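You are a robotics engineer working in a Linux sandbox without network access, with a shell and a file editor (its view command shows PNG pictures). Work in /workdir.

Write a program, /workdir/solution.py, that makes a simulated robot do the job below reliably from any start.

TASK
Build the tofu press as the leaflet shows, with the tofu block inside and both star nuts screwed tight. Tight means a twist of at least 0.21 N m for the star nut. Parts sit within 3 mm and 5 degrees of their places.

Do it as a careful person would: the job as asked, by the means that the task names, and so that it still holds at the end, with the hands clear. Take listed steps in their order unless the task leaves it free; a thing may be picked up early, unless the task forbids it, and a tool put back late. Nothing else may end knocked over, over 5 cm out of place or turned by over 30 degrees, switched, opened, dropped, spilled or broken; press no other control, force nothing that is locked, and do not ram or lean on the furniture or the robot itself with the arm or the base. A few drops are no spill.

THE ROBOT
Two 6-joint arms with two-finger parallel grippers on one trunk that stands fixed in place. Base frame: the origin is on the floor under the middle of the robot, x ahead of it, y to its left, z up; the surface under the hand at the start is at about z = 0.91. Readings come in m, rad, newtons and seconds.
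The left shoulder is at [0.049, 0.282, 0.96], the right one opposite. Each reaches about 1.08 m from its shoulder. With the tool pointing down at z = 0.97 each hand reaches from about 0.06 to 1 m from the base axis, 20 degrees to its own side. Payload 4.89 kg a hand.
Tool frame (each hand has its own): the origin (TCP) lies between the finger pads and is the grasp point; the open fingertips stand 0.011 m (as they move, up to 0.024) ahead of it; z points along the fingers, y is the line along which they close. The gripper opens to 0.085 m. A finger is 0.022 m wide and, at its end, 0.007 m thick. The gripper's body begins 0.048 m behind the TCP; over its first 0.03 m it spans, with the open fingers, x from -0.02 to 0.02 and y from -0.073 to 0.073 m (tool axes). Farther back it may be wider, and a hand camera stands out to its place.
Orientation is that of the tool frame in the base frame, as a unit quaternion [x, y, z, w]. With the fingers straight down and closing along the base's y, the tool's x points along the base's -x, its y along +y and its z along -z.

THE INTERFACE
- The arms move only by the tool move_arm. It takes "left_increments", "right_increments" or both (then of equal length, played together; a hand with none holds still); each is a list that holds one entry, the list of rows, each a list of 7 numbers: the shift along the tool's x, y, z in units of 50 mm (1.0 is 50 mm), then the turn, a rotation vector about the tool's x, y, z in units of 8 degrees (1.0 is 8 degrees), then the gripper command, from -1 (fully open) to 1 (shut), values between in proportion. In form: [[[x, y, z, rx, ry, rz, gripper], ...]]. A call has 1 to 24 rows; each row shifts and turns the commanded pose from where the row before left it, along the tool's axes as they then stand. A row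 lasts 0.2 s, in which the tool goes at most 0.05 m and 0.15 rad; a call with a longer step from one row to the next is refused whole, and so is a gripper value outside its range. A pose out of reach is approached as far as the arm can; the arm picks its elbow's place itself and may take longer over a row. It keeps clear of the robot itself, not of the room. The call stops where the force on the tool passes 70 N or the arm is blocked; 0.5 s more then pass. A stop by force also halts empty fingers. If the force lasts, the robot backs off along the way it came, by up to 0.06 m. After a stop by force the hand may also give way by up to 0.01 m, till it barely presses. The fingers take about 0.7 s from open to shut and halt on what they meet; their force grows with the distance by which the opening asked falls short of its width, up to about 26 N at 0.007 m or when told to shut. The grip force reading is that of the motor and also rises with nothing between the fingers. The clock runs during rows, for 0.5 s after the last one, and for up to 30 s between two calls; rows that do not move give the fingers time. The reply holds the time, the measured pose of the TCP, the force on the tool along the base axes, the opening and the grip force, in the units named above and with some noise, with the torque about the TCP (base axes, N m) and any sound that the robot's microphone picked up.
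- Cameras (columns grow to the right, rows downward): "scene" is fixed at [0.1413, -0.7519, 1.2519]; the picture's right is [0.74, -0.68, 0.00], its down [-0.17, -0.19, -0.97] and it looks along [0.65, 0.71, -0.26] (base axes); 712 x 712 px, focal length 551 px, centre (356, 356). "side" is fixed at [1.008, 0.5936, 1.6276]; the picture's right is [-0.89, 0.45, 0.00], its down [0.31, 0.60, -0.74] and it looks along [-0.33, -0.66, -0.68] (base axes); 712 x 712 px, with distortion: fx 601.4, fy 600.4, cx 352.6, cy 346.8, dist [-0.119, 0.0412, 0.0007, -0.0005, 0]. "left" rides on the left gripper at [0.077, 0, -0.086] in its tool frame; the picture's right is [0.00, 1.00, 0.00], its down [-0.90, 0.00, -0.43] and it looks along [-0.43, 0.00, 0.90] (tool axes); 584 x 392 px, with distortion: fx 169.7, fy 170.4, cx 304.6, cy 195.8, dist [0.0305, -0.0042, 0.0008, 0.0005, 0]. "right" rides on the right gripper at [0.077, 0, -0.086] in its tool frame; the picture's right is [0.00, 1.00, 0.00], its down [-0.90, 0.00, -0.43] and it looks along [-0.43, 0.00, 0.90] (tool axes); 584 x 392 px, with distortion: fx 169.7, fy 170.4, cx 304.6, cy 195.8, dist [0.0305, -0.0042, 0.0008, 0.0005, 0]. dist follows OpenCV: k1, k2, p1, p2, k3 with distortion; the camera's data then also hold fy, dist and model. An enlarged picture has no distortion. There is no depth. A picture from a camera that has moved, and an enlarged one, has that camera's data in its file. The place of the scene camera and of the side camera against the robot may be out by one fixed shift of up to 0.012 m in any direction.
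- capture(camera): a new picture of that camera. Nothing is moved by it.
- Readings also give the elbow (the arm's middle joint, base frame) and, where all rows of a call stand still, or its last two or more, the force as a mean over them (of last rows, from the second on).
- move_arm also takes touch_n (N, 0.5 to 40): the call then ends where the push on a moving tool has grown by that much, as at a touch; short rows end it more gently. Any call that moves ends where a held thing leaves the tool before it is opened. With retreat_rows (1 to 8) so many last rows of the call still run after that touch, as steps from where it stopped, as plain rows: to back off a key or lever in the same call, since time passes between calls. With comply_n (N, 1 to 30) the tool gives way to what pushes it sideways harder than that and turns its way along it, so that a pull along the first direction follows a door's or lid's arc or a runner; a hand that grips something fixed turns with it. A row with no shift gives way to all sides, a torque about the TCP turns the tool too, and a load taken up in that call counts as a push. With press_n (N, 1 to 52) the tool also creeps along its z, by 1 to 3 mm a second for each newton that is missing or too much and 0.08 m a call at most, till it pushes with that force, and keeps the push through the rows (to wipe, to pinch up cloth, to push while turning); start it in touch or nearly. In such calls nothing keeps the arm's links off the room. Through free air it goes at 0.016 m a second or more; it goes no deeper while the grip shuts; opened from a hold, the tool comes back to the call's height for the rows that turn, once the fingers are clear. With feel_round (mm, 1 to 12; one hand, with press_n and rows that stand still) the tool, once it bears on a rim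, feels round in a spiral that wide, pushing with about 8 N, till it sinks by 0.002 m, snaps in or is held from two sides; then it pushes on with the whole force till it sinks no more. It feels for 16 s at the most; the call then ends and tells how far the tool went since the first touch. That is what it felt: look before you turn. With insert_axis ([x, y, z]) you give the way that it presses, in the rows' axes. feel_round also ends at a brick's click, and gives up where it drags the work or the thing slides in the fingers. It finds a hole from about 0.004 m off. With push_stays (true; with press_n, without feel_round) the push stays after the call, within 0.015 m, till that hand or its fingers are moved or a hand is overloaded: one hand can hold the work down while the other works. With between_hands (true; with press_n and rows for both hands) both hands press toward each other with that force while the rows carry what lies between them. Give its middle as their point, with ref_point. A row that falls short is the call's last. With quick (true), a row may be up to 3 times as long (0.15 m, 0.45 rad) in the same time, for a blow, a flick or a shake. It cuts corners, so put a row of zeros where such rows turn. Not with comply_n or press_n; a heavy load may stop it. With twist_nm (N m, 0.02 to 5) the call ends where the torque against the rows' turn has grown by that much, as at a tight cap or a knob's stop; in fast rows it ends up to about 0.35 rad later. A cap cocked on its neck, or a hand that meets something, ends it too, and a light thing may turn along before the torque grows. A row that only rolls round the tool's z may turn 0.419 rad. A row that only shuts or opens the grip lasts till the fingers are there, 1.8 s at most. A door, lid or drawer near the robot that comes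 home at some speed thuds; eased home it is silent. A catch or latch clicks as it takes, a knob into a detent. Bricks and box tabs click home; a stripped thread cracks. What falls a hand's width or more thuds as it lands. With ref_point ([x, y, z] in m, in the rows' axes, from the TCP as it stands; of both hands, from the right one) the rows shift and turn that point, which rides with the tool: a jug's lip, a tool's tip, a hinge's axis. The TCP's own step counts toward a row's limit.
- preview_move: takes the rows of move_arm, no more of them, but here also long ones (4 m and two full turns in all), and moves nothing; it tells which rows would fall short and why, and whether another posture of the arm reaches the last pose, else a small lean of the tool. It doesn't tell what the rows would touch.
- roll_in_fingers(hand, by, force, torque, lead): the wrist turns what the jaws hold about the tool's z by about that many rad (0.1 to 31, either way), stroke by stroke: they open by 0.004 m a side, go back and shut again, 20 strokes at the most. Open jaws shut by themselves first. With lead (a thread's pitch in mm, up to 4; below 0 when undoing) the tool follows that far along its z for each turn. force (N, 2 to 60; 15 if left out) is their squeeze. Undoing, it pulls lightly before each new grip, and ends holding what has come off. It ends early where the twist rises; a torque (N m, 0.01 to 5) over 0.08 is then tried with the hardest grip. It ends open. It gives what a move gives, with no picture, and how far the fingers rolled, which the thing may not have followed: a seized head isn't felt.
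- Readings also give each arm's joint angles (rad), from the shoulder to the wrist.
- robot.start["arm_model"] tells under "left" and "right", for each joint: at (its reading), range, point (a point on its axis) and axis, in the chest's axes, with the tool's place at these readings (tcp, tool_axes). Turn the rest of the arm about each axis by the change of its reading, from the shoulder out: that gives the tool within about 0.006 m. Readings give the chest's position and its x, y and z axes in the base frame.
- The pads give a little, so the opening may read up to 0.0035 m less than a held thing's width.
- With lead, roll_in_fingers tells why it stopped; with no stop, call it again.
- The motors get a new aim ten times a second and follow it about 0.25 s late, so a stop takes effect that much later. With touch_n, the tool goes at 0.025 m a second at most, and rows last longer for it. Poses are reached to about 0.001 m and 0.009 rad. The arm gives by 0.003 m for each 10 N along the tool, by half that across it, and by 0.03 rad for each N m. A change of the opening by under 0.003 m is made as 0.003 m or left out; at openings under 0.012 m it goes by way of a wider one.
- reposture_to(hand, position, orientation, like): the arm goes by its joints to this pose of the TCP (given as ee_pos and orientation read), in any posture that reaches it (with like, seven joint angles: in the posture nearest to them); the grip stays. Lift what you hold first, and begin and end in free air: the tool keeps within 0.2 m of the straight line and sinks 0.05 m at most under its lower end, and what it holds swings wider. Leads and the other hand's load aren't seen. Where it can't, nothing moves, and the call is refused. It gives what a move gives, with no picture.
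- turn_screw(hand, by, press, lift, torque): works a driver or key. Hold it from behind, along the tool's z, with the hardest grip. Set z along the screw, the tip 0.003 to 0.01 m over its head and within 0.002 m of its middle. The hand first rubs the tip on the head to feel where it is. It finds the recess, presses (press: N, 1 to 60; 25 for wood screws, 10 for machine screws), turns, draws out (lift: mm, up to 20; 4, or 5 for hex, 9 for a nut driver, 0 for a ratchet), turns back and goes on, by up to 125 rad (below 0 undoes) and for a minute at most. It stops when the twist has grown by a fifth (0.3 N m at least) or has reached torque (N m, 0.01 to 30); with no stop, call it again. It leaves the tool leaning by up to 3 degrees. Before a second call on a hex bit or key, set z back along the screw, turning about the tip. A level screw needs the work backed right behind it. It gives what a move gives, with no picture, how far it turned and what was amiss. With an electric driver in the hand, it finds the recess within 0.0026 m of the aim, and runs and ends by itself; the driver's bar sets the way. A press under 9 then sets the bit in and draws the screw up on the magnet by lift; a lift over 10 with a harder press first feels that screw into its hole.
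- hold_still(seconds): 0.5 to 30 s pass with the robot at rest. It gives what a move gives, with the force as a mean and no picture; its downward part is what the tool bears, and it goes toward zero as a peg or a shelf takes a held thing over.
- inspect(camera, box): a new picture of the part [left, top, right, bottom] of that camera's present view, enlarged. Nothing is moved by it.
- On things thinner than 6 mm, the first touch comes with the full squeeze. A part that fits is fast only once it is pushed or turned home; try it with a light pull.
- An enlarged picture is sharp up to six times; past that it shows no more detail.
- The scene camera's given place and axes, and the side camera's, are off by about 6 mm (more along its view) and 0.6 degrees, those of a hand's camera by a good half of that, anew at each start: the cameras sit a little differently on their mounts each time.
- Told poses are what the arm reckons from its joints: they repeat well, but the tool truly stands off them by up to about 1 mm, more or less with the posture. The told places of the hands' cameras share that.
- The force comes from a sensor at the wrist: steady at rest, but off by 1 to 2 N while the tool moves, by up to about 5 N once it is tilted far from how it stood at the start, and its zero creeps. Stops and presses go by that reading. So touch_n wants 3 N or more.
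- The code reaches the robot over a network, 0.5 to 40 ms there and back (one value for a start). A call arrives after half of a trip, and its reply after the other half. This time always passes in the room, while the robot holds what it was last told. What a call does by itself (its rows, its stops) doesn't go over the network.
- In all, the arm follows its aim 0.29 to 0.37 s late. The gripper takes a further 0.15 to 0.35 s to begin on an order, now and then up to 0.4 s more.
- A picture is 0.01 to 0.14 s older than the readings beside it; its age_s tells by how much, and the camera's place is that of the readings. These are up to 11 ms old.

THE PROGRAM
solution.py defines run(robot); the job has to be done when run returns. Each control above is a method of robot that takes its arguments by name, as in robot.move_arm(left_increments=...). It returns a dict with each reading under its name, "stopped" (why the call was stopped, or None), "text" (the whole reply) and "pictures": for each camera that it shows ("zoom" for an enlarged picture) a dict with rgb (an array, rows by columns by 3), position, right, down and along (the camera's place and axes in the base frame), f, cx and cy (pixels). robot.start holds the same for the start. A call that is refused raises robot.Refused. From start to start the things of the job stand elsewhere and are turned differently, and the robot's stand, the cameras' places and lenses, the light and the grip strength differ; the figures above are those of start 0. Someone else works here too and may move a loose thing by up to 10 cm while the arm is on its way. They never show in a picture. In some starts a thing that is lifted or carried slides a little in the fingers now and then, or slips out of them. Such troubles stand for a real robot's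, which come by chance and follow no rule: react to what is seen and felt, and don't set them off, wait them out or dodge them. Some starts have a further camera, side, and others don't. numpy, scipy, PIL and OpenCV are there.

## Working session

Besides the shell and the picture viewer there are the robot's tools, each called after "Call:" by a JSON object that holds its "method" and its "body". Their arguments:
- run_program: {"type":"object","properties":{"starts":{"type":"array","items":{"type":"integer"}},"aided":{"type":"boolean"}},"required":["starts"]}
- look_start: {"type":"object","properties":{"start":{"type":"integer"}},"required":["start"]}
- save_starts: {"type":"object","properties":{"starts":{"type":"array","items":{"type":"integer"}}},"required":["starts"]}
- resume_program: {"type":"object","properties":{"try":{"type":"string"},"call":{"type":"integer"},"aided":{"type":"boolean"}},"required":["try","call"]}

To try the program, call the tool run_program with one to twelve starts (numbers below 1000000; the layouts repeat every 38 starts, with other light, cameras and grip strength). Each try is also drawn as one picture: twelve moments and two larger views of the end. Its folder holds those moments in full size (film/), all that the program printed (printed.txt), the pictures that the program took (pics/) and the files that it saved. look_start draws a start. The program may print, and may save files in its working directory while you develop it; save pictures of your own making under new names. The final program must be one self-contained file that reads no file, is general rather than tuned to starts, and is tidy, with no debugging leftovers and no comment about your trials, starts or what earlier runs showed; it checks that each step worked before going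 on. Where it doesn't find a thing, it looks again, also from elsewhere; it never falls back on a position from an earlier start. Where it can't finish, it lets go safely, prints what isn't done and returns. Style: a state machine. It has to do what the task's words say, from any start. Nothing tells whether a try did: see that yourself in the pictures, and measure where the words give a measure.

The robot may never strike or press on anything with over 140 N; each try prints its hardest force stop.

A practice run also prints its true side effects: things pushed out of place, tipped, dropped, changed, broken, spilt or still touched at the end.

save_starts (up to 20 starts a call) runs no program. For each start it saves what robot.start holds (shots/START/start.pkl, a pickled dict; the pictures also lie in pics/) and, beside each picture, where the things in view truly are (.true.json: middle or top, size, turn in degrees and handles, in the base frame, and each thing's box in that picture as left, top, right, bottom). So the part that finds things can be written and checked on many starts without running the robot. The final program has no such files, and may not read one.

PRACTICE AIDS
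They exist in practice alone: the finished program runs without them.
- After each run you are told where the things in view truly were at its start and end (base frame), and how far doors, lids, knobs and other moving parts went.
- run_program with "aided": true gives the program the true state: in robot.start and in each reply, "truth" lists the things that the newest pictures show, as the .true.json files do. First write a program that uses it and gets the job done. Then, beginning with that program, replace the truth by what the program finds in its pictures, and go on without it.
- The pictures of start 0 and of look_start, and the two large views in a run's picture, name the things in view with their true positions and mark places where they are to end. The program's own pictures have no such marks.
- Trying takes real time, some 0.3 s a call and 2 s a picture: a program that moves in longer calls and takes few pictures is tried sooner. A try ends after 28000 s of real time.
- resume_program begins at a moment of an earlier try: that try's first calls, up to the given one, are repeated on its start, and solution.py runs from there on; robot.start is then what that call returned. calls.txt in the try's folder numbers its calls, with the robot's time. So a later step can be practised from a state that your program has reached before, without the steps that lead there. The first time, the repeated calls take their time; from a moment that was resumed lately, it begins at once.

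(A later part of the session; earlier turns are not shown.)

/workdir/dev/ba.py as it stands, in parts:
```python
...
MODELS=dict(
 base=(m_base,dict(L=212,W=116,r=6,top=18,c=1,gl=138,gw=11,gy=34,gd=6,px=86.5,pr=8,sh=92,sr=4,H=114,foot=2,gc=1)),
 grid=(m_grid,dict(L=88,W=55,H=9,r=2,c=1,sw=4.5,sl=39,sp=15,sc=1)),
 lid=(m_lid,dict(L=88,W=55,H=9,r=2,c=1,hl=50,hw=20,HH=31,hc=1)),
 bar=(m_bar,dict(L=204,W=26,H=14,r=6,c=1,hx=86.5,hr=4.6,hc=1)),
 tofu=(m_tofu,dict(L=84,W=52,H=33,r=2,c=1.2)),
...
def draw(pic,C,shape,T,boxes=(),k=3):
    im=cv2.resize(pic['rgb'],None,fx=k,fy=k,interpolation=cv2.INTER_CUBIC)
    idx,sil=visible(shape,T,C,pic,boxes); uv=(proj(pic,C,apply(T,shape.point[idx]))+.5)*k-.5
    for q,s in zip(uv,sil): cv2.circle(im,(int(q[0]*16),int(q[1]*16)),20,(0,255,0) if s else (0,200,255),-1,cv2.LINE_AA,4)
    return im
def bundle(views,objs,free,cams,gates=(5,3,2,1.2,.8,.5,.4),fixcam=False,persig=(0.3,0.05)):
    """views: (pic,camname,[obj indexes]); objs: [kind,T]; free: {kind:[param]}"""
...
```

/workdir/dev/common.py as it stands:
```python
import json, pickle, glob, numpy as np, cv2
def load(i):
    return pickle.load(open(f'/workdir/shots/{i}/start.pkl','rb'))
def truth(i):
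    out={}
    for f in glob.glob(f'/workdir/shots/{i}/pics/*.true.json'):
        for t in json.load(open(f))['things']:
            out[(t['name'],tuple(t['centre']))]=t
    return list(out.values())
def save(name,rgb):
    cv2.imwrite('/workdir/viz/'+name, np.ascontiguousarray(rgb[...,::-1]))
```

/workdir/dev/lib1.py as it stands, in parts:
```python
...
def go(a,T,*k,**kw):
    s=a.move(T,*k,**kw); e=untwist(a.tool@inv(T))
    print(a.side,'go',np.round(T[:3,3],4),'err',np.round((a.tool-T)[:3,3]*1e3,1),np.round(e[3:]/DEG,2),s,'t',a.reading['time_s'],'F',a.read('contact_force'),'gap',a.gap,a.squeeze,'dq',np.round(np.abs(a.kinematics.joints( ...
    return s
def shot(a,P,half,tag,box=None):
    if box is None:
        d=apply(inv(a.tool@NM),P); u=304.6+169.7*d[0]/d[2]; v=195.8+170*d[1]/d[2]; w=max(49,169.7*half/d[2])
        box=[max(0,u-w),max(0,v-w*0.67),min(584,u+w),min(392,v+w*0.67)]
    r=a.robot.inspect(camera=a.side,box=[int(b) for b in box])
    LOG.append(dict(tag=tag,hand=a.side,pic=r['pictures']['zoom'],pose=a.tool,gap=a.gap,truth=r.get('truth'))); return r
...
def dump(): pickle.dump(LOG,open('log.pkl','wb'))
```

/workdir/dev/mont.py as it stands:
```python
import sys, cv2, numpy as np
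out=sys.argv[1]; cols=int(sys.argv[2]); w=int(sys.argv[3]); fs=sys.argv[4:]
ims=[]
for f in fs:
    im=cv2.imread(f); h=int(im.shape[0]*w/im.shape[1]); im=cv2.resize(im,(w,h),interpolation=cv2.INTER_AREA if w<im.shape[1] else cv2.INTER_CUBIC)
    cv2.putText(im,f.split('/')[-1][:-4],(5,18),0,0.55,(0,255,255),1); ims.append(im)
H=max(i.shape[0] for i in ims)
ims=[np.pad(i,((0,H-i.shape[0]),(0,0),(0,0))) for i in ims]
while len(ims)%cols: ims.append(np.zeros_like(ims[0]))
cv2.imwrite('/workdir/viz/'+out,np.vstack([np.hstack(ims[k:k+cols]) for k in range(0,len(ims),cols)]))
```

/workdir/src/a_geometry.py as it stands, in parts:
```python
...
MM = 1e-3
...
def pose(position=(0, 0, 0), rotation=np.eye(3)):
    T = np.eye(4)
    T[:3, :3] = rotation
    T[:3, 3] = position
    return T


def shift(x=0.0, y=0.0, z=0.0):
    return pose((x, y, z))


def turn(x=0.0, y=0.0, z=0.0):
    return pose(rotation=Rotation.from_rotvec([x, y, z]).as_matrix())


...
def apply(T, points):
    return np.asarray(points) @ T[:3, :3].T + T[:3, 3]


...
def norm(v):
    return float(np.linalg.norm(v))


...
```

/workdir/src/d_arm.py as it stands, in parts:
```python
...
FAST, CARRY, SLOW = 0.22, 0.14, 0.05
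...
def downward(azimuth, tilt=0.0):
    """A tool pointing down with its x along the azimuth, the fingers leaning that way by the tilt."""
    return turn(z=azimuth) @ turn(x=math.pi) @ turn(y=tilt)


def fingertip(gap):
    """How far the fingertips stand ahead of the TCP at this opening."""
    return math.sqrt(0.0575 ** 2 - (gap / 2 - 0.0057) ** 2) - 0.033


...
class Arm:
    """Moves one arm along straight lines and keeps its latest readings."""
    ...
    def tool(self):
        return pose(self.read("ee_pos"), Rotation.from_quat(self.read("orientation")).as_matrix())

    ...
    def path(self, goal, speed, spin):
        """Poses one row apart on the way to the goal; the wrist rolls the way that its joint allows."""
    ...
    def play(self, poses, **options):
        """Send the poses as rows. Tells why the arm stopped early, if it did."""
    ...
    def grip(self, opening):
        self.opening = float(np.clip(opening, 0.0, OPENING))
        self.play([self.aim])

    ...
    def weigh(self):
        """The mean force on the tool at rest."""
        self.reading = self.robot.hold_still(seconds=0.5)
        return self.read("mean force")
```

View /workdir/viz/a.png

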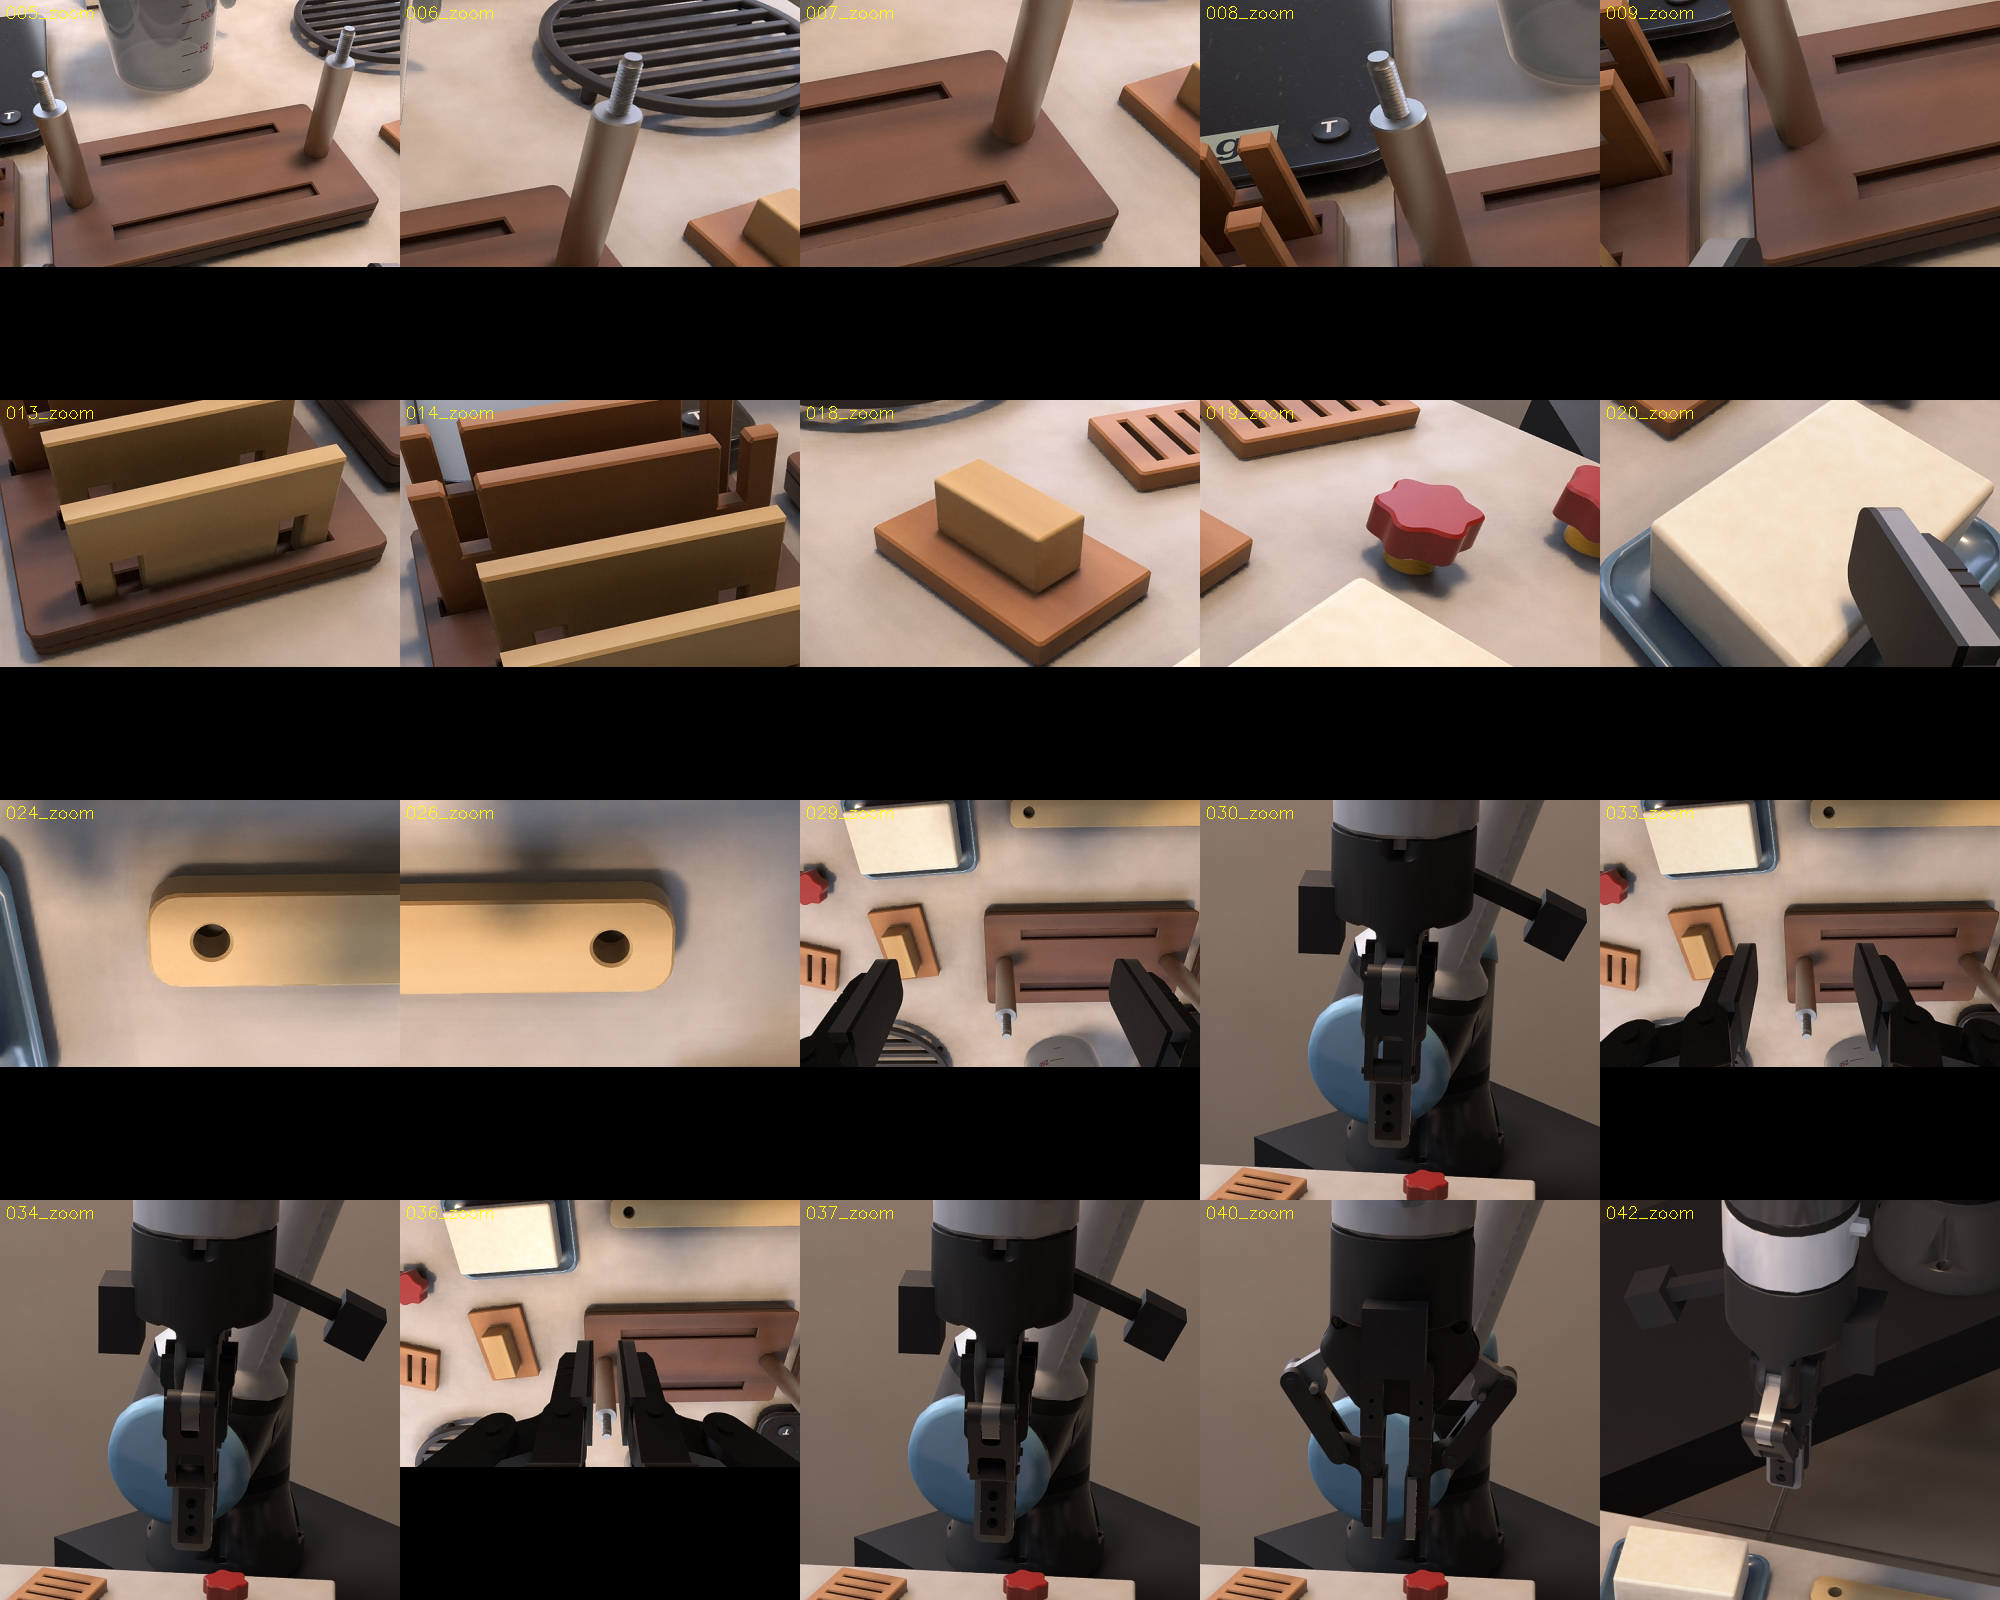

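```bash
cd /workdir/dev && cat > m5.py <<'EOF'
from common import *
from ba import *
np.set_printoptions(suppress=True,linewidth=200)
L=pickle.load(open('/workdir/runs/006_start33/log.pkl','rb'))+pickle.load(open('/workdir/runs/008_start33/log.pkl','rb'))
tg={'press base':[0],'drain grid':[1],'pressing lid':[2],'press bar':[3],'tofu block':[4],'star nut':[5],'long mould board':[6,7,9],'short mould board':[8,9]}
objs,cams,M=pickle.load(open('ba1.pkl','rb'))
for k in M: MODELS[k][1].update(M[k])
MODELS['lid'][1].update(L=88,W=55,H=9,c=1,hc=1); MODELS['bar'][1].update(L=204,hx=86,hr=4.5,hc=.8,r=8); MODELS['base'][1].update(top=19,gd=6,sh=94); MODELS['nut'][1].update(c=1.3)
N=pose([0.0767,0,-0.086],np.array([[0,1,0],[-0.902,0,-0.431],[-0.431,0,0.902]]).T)
off={'left':np.array([.15,-.6,-.25])*MM,'right':np.array([.75,-.25,.25])*MM}
views=[]
for l in L:
    if l['tag'] in tg and not(l['tag']=='tofu block' and l['hand']=='left'):
        pic=dict(l['pic']); pic['position']=pic['position']-off[l['hand']]; views.append((pic,l['hand'],tg[l['tag']]))
bundle(views,objs,{},cams,gates=(2,2,1.2,1.2,.8,.8))
free=dict(base='r top gl gw gy gd px pr sh sr gc H foot c'.split(),grid='L W r sw sl sp H'.split(),lid='L W H hl hw HH hc'.split(),bar='L W r hx hr hc H c'.split(),tofu='L W c H'.split(),nut='r0 a1 a2 z0 br c H'.split(),long='L T nx nw nd c H'.split(),short='L T nx nw nd c H'.split())
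Cs=bundle(views,objs,free,cams,gates=(1.2,1.2,1.2,.8,.8,.8,.8,.5,.5,.5,.4,.4,.4,.4))
pickle.dump((objs,cams,{k:v[1] for k,v in MODELS.items()}),open('/workdir/dev/ba2.pkl','wb'))
for i,(v,C) in enumerate(zip(views,Cs)):
    if i>=32:
        k,T=objs[v[2][0]]; save(f'ba{i}.png',draw(v[0],C,MODELS[k][0](**MODELS[k][1]),T))
EOF
python3 m5.py; cd ..; python3 dev/mont.py a.png 3 660 viz/ba3{3,4,7,8,9}.png viz/ba4{0,1,2}.png
```

```text
rms 0.13044350766550836
left [-2.66  0.42  4.63] [-0.072 -0.013  0.107]
right [ 1.56  3.88 -0.06] [ 0.109 -0.048  0.214]
base [ 0.6082 -0.014   0.91  ] 45.86
grid [ 0.3916 -0.2476  0.91  ] -151.34
lid [ 0.4629 -0.1409  0.91  ] -37.34
bar [0.5151 0.1082 0.91  ] -134.59
tofu [ 0.3954 -0.0398  0.915 ] -130.81
nut [ 0.3571 -0.1458  0.91  ] 141.81
long [0.7545 0.1334 0.915 ] -133.49
long [0.7864 0.1032 0.915 ] -133.49
short [0.6908 0.1938 0.915 ] -133.49
short [0.7227 0.1637 0.915 ] -133.45
per view [0.087 0.148 0.266 0.026 0.017 0.02 ]
rms 0.06674991824327643
left [-2.62  0.44  4.65] [-0.046 -0.027  0.129]
right [ 1.58  3.6  -0.4 ] [ 0.017 -0.033  0.201]
base {'L': 212.0, 'W': 116.0, 'r': 6.18, 'top': 19.57, 'c': 1.05, 'gl': 136.9, 'gw': 10.72, 'gy': 34.01, 'gd': 6.67, 'px': 86.02, 'pr': 8.99, 'sh': 93.64, 'sr': 3.93, 'H': 113.97, 'foot': 3.02, 'gc': 1.03}
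grid {'L': 88.06, 'W': 55.0, 'H': 8.98, 'r': 2.04, 'c': 0.97, 'sw': 3.9, 'sl': 37.89, 'sp': 15.01, 'sc': 1.02}
lid {'L': 88.01, 'W': 55.04, 'H': 9.96, 'r': 2.0, 'c': 1.0, 'hl': 51.98, 'hw': 22.01, 'HH': 30.31, 'hc': 0.01}
bar {'L': 203.87, 'W': 26.06, 'H': 12.34, 'r': 7.76, 'c': 0.0, 'hx': 86.06, 'hr': 4.73, 'hc': -0.01}
tofu {'L': 84.04, 'W': 52.01, 'H': 33.08, 'r': 2.0, 'c': 1.99}
nut {'r0': 15.61, 'a1': 1.63, 'a2': -0.0, 'z0': 9.53, 'H': 22.51, 'c': 0.99, 'br': 8.92}
long {'L': 135.92, 'H': 55.67, 'T': 10.04, 'nx': 50.44, 'nw': 10.85, 'nd': 24.98, 'c': 1.0, 'cc': 0.0}
short {'L': 103.97, 'H': 49.73, 'T': 10.06, 'nx': 33.97, 'nw': 10.72, 'nd': 25.0, 'c': 1.01, 'cc': 0.0}
base [ 0.6082 -0.0138  0.91  ] 45.82
grid [ 0.3915 -0.2475  0.91  ] -151.32
lid [ 0.4629 -0.1408  0.91  ] -37.32
bar [0.5153 0.1081 0.91  ] -134.61
tofu [ 0.3955 -0.0399  0.915 ] -130.84
nut [ 0.3568 -0.1458  0.91  ] 141.85
long [0.7545 0.1334 0.915 ] -133.51
long [0.7864 0.1032 0.915 ] -133.51
short [0.6908 0.1939 0.915 ] -133.5
short [0.7227 0.1636 0.915 ] -133.49
per view [0.077 0.101 0.09  0.018 0.012 0.014]
```

View /workdir/viz/a.png

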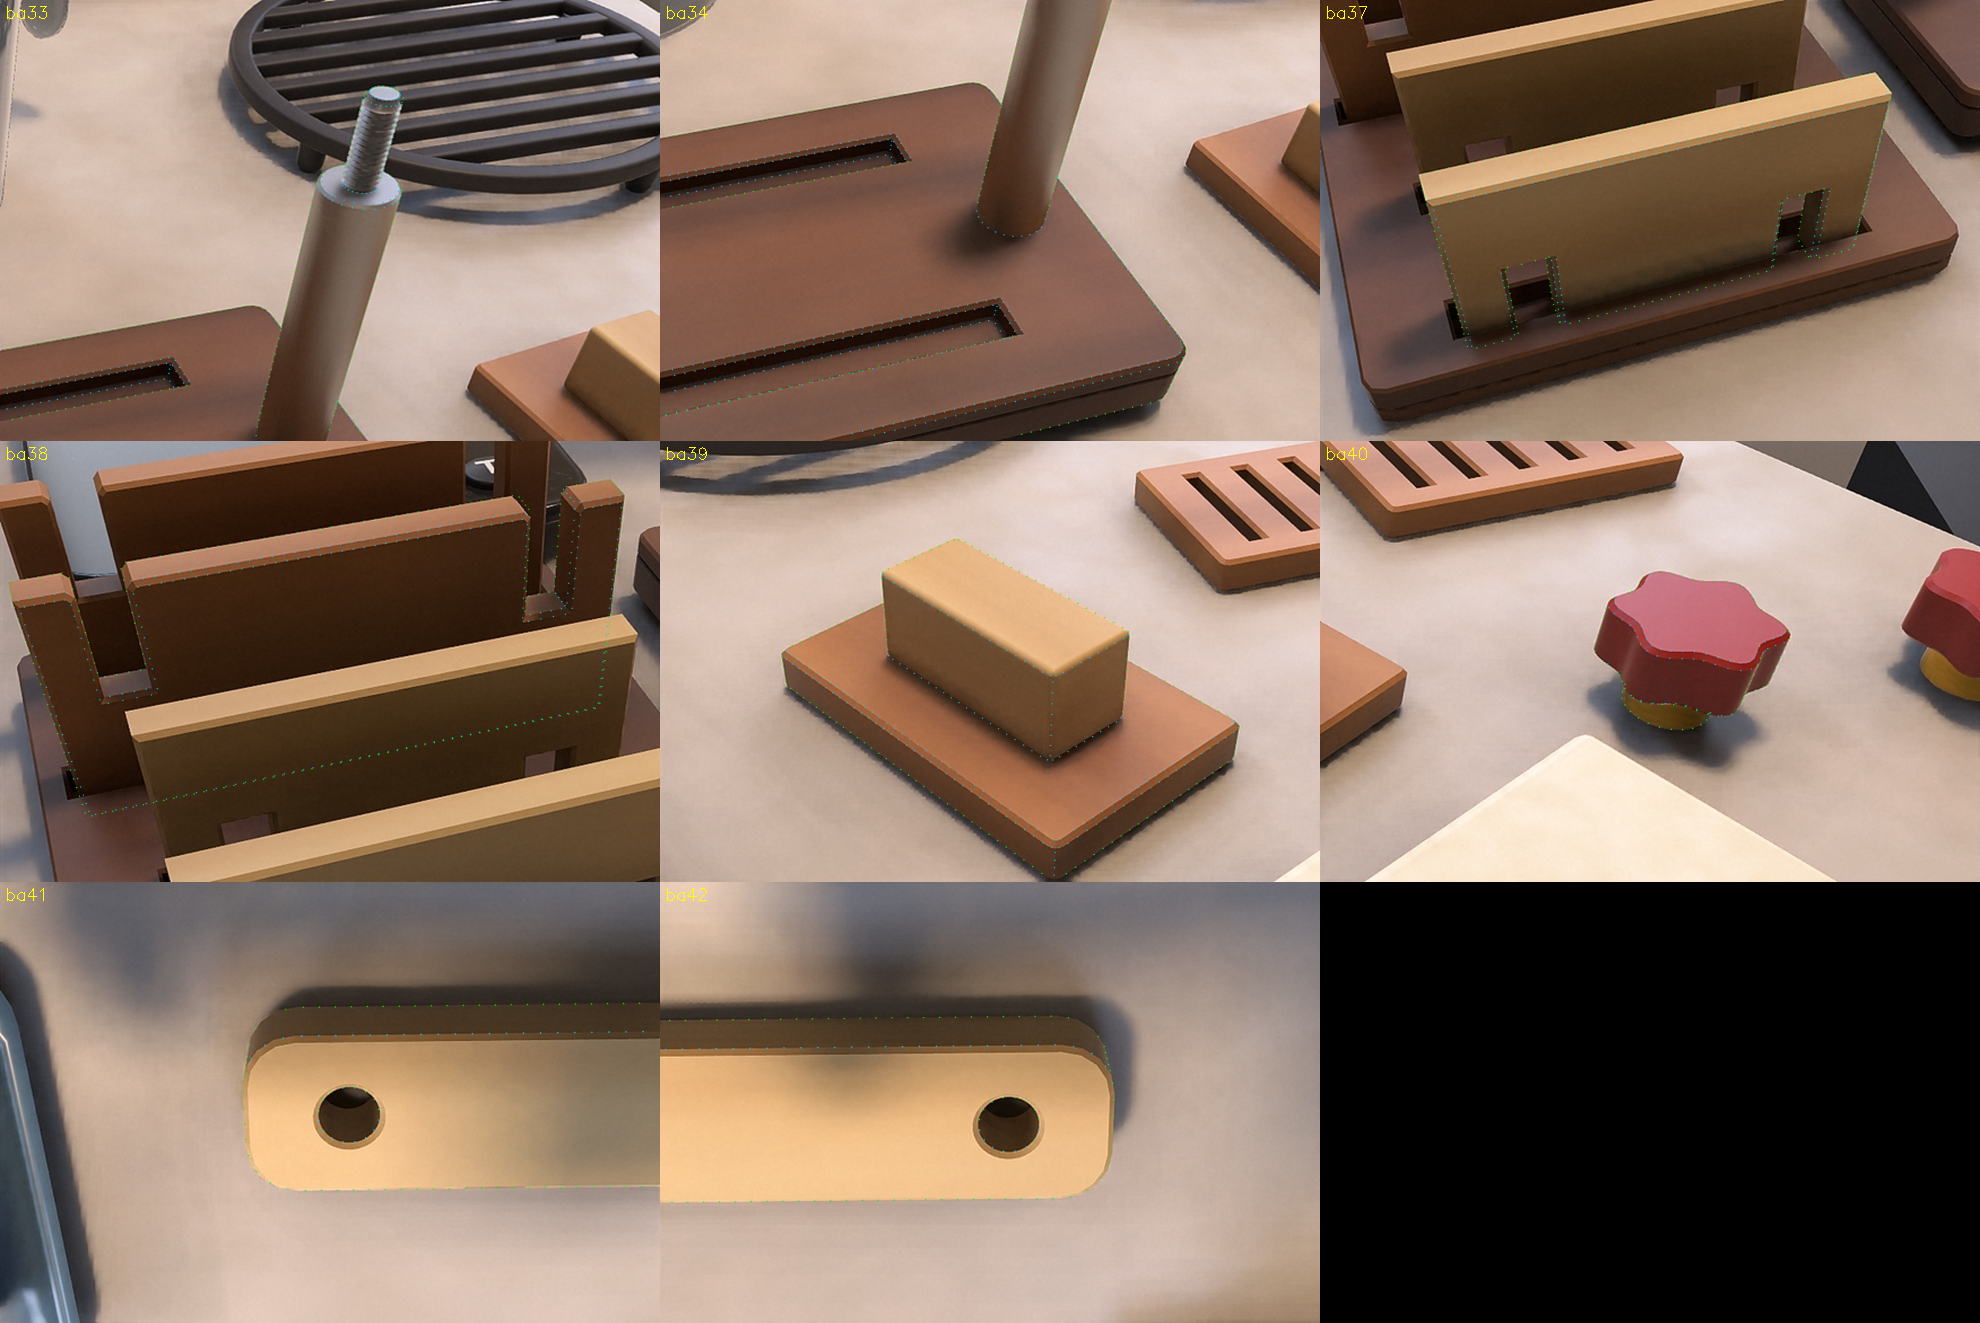

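```bash
cd /workdir && cat >> dev/lib1.py <<'EOF'
def at(x,y,z,yaw): return shift(x,y,z)@turn(z=yaw*DEG)
def fine(a,G,tol=0.4):
    for k in range(3):
        e=(G-a.tool)[:3,3]
        if norm(e)<tol*MM: break
        A=a.aim.copy(); A[:3,3]+=0.7*e; a.play([A])
    a.aim[:3,3]=G[:3,3]
    print('   fine',np.round((a.tool-G)[:3,3]*1e3,1))
def tell(r,name,B=None):
    for t in r.get('truth',[]):
        if t['name']==name:
            c=np.array(t['centre']); print('   TRUTH',name,c if B is None else np.round(apply(inv(B),c)*1e3,1),t['yaw'],t['tilt'],t['foot_top_z'],{k:v for k,v in t.items() if k not in('name','centre','yaw','tilt','foot_top_z','size','box')})
def grasp(x,z,az,tilt,gap): return shift(x*MM,0,z*MM)@downward(az*DEG,tilt*DEG)@shift(z=-fingertip(gap*MM))
def high(T,z=1.12):
    T=T.copy(); T[2,3]=z; return T
EOF
cat > solution.py <<'EOF'
import sys; sys.path.insert(0,'/workdir/dev')
from lib1 import *
B=at(.6082,-.0138,.91,45.82)
def carry(robot,a,name,P,G,Q,width,opening,shut,hover,touch=8,half=0.08,fixedshot=True):
    print('=====',name)
    go(a,high(P@G)); a.grip(opening*MM)
    go(a,shift(z=.04)@P@G); shot(a,P[:3,3]+[0,0,.03],half,name+' pre'); 
    go(a,P@G,SLOW); fine(a,P@G); f0=a.weigh()
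    a.grip(shut*MM); print('grip',a.gap,a.squeeze,a.weigh()-f0)
    go(a,shift(z=.02)@P@G,SLOW); print('weight',a.weigh()-f0,a.gap,a.squeeze)
    go(a,high(P@G),CARRY); shot(a,apply(a.tool@inv(G),[0,0,.02]),half,name+' held')
    go(a,high(Q@G),CARRY)
    H=shift(z=hover*MM)@Q@G
    go(a,H,CARRY); fine(a,H); r=shot(a,apply(a.tool@inv(G),[0,0,.02]),half*1.3,name+' hover'); tell(r,name,B)
    s=go(a,shift(z=-.002)@Q@G,0.02,touch_n=touch); print(a.reading['text'][-300:] if s else '')
    print('depth err',(a.tool-Q@G)[:3,3]*1e3,a.weigh()-f0)
    a.grip((width+8)*MM); print(a.reading['text'].split('\n')[-3:])
    go(a,high(Q@G),CARRY); r=shot(a,B[:3,3]+[0,0,.05],.12,name+' done'); tell(r,name,B); tell(r,'press base')
def run(robot):
    L,R=Arm(robot,'left'),Arm(robot,'right')
    go(R,shift(.36,-.62,1.25)@downward(math.pi))
    for P,y in((at(.7545,.1334,.915,46.5),-.034),(at(.7864,.1032,.915,46.5),.034)):
        carry(robot,L,'long mould board',P,grasp(0,34,0 if y<0 else 180,20 if y<0 else 0,10),B@shift(0,y,.014),10,26,0,12)
    for P,x in((at(.6908,.1939,.915,46.5),.0504),(at(.7227,.1636,.915,46.5),-.0504)):
        carry(robot,L,'short mould board',P,grasp(-3,35,0,30,10),B@shift(x,0,.020)@turn(z=-math.pi/2),10,26,0,57,half=.07)
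    go(L,shift(.36,.62,1.25)@downward(math.pi))
    carry(robot,R,'drain grid',at(.3915,-.2475,.91,-151.32),grasp(0,4,0,0,55),B@shift(0,0,.066)@turn(z=math.pi),55,75,0,10,4)
    dump()
EOF
```

```text
(no output)
```

Call:
{"method": "run_program", "body": {"starts": [33], "aided": true}}

```text
start 33: the program ran to its end; ended at 196 s after 132 calls; force stops 0; side effects: none; picture: runs/009_start33/film.png
truly, at the start (base frame, m): press base middle [0.608, -0.014, 0.967], turned 46.0 degrees; long mould board middle [0.755, 0.133, 0.943], turned -133.0 degrees; short mould board middle [0.691, 0.194, 0.94], turned -133.0 degrees; long mould board middle [0.787, 0.103, 0.943], turned -133.0 degrees; short mould board middle [0.723, 0.164, 0.94], turned -133.0 degrees; drain grid middle [0.391, -0.247, 0.914], turned -151.0 degrees; tofu block middle [0.395, -0.04, 0.931], turned -131.0 degrees; pressing lid middle [0.462, -0.141, 0.926], turned -37.0 degrees; press bar middle [0.515, 0.108, 0.917], turned -135.0 degrees; star nut middle [0.357, -0.146, 0.921], turned 142.0 degrees; star nut middle [0.291, -0.166, 0.921], turned 150.0 degrees; trivet middle [0.566, -0.325, 0.919], turned -135.0 degrees; measuring jug middle [0.728, -0.162, 0.982], turned -105.0 degrees; tofu dish middle [0.395, -0.04, 0.915], turned -131.0 degrees; press leaflet middle [0.803, -0.423, 1.043], turned -135.0 degrees
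truly, at the end (base frame, m): press base middle [0.608, -0.014, 0.967], turned 46.0 degrees; long mould board middle [0.633, -0.038, 0.952], turned -134.0 degrees; short mould board middle [0.644, 0.022, 0.958], turned 136.0 degrees; long mould board middle [0.585, 0.01, 0.955], turned -134.0 degrees; short mould board middle [0.573, -0.05, 0.955], turned 136.0 degrees; drain grid middle [0.608, -0.014, 0.934], turned -134.0 degrees; tofu block middle [0.395, -0.04, 0.931], turned -131.0 degrees; pressing lid middle [0.462, -0.141, 0.926], turned -37.0 degrees; press bar middle [0.515, 0.108, 0.917], turned -135.0 degrees; star nut middle [0.357, -0.146, 0.921], turned 142.0 degrees; star nut middle [0.291, -0.166, 0.921], turned 150.0 degrees; measuring jug middle [0.728, -0.162, 0.982], turned -105.0 degrees; kitchen scale tare button middle [0.777, 0.008, 0.929], slid to -0.0 (shut 0.0, open 0.002); board rack middle [0.739, 0.149, 0.917], turned -133.0 degrees; tofu dish middle [0.395, -0.04, 0.915], turned -131.0 degrees; kitchen scale middle [0.877, -0.014, 0.919], turned -135.0 degrees
truly, parts that move: kitchen scale tare button slides from 0 (shut) to 2 (open) mm: -0 at the start, -0 to -0 on the way, -0 at the end; dial turns from 0 (shut) to 355 (open) degrees: 0 at the start, 0 to 0 on the way, 0 at the end
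 base [ 0.608 -0.014  0.967] 46.0 0 [0.91, 1.024] {}
left go [0.36 0.62 1.25] err [-0.7  0.5 -1.4] [-0.23  0.23  0.23] None t 165.1 F [ 0.9  0.4 -0.6] gap 0.0179 0.0 dq 0.003 slack 0.236
===== drain grid
right go [ 0.3915 -0.2475  1.12  ] err [-1.   0.3 -0.6] [-0.28  0.17  0.14] None t 167.9 F [ 0.5 -0.6 -0.3] gap 0.0851 0.0 dq 0.002 slack 0.344
right go [ 0.3915 -0.2475  0.9742] err [-0.8 -0.1 -1. ] [ 0.03 -0.11  0.14] None t 171.0 F [ 0.8 -0.2  0.3] gap 0.0753 0.0 dq 0.001 slack 0.46
right go [ 0.3915 -0.2475  0.9342] err [-0.5 -0.4 -1. ] [ 0.17 -0.19  0.14] None t 173.0 F [0.9 0.3 0.7] gap 0.0753 0.0 dq 0.003 slack 0.487
   fine [ 0.   0.5 -0.4]
grip 0.0549 33.9 [ 0.35  0.33 -0.17]
right go [ 0.3915 -0.2475  0.9542] err [-0.1 -0.2 -0. ] [ 0.03 -0.11  0.14] None t 181.2 F [ 1.2  0.  -0.6] gap 0.0549 34.0 dq 0.001 slack 0.474
weight [ 0.34 -0.03 -0.91] 0.0549 33.7
right go [ 0.3915 -0.2475  1.12  ] err [ 0.3 -0.3  0.5] [ 0.03 -0.11  0.14] None t 184.5 F [ 0.2 -0.1 -1. ] gap 0.0549 34.1 dq 0.001 slack 0.344
right go [ 0.6082 -0.0138  1.12  ] err [-0.5  0.8 -0.2] [-0.12 -0.3   0.08] None t 187.9 F [ 0.8 -0.4 -0.3] gap 0.0549 33.8 dq 0.002 slack 0.12
right go [ 0.6082 -0.0138  1.0102] err [-0.7  0.5  0.2] [-0.12 -0.3   0.08] None t 189.8 F [ 0.9 -0.4 -0.4] gap 0.0549 33.7 dq 0.002 slack 0.177
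   fine [ 0.1 -0.1  0.1]
   TRUTH drain grid [-0.3  0.  81. ] -134.0 0 [0.986, 0.996] {}
right go [ 0.6082 -0.0138  0.9982] err [0.  0.1 5.9] [-0.06 -0.15  0.08] stopped in row 5 (right hand): the force on the tool changed by as much as was asked; the commanded pose now lies on the row's line, as far along as the tool got t 192.2 F [-0.3 -1.3  0.8] gap 0.0549 33.7 dq 0.001 slack 0.183
n about the tool's z of: [3.316, -2.618]
chest position: [-0.0, 0.0, 0.96]
chest axes: [[1.0, 0.0, 0.0], [0.0, 1.0, 0.0], [0.0, 0.0, 1.0]]
stopped in row 5 (right hand): the force on the tool changed by as much as was asked; the commanded pose now lies on the row's line, as far along as the tool got
depth err [0.     0.1    3.8928] [-0.86 -0.97  0.07]
["right joints allow a turn about the tool's z of: [3.316, -2.618]", 'chest position: [-0.0, 0.0, 0.96]', 'chest axes: [[1.0, 0.0, 0.0], [0.0, 1.0, 0.0], [0.0, 0.0, 1.0]]']
right go [ 0.6082 -0.0138  1.12  ] err [ 0.6 -0.7 -0.2] [-0.04  0.11  0.08] None t 196.5 F [ 0.8 -0.1 -0.5] gap 0.0633 0.0 dq 0.002 slack 0.12
   TRUTH drain grid [-0.3  0.  24. ] -134.0 0 [0.93, 0.939] {}
   TRUTH press base [ 0.608 -0.014  0.967] 46.0 0 [0.91, 1.024] {}
```

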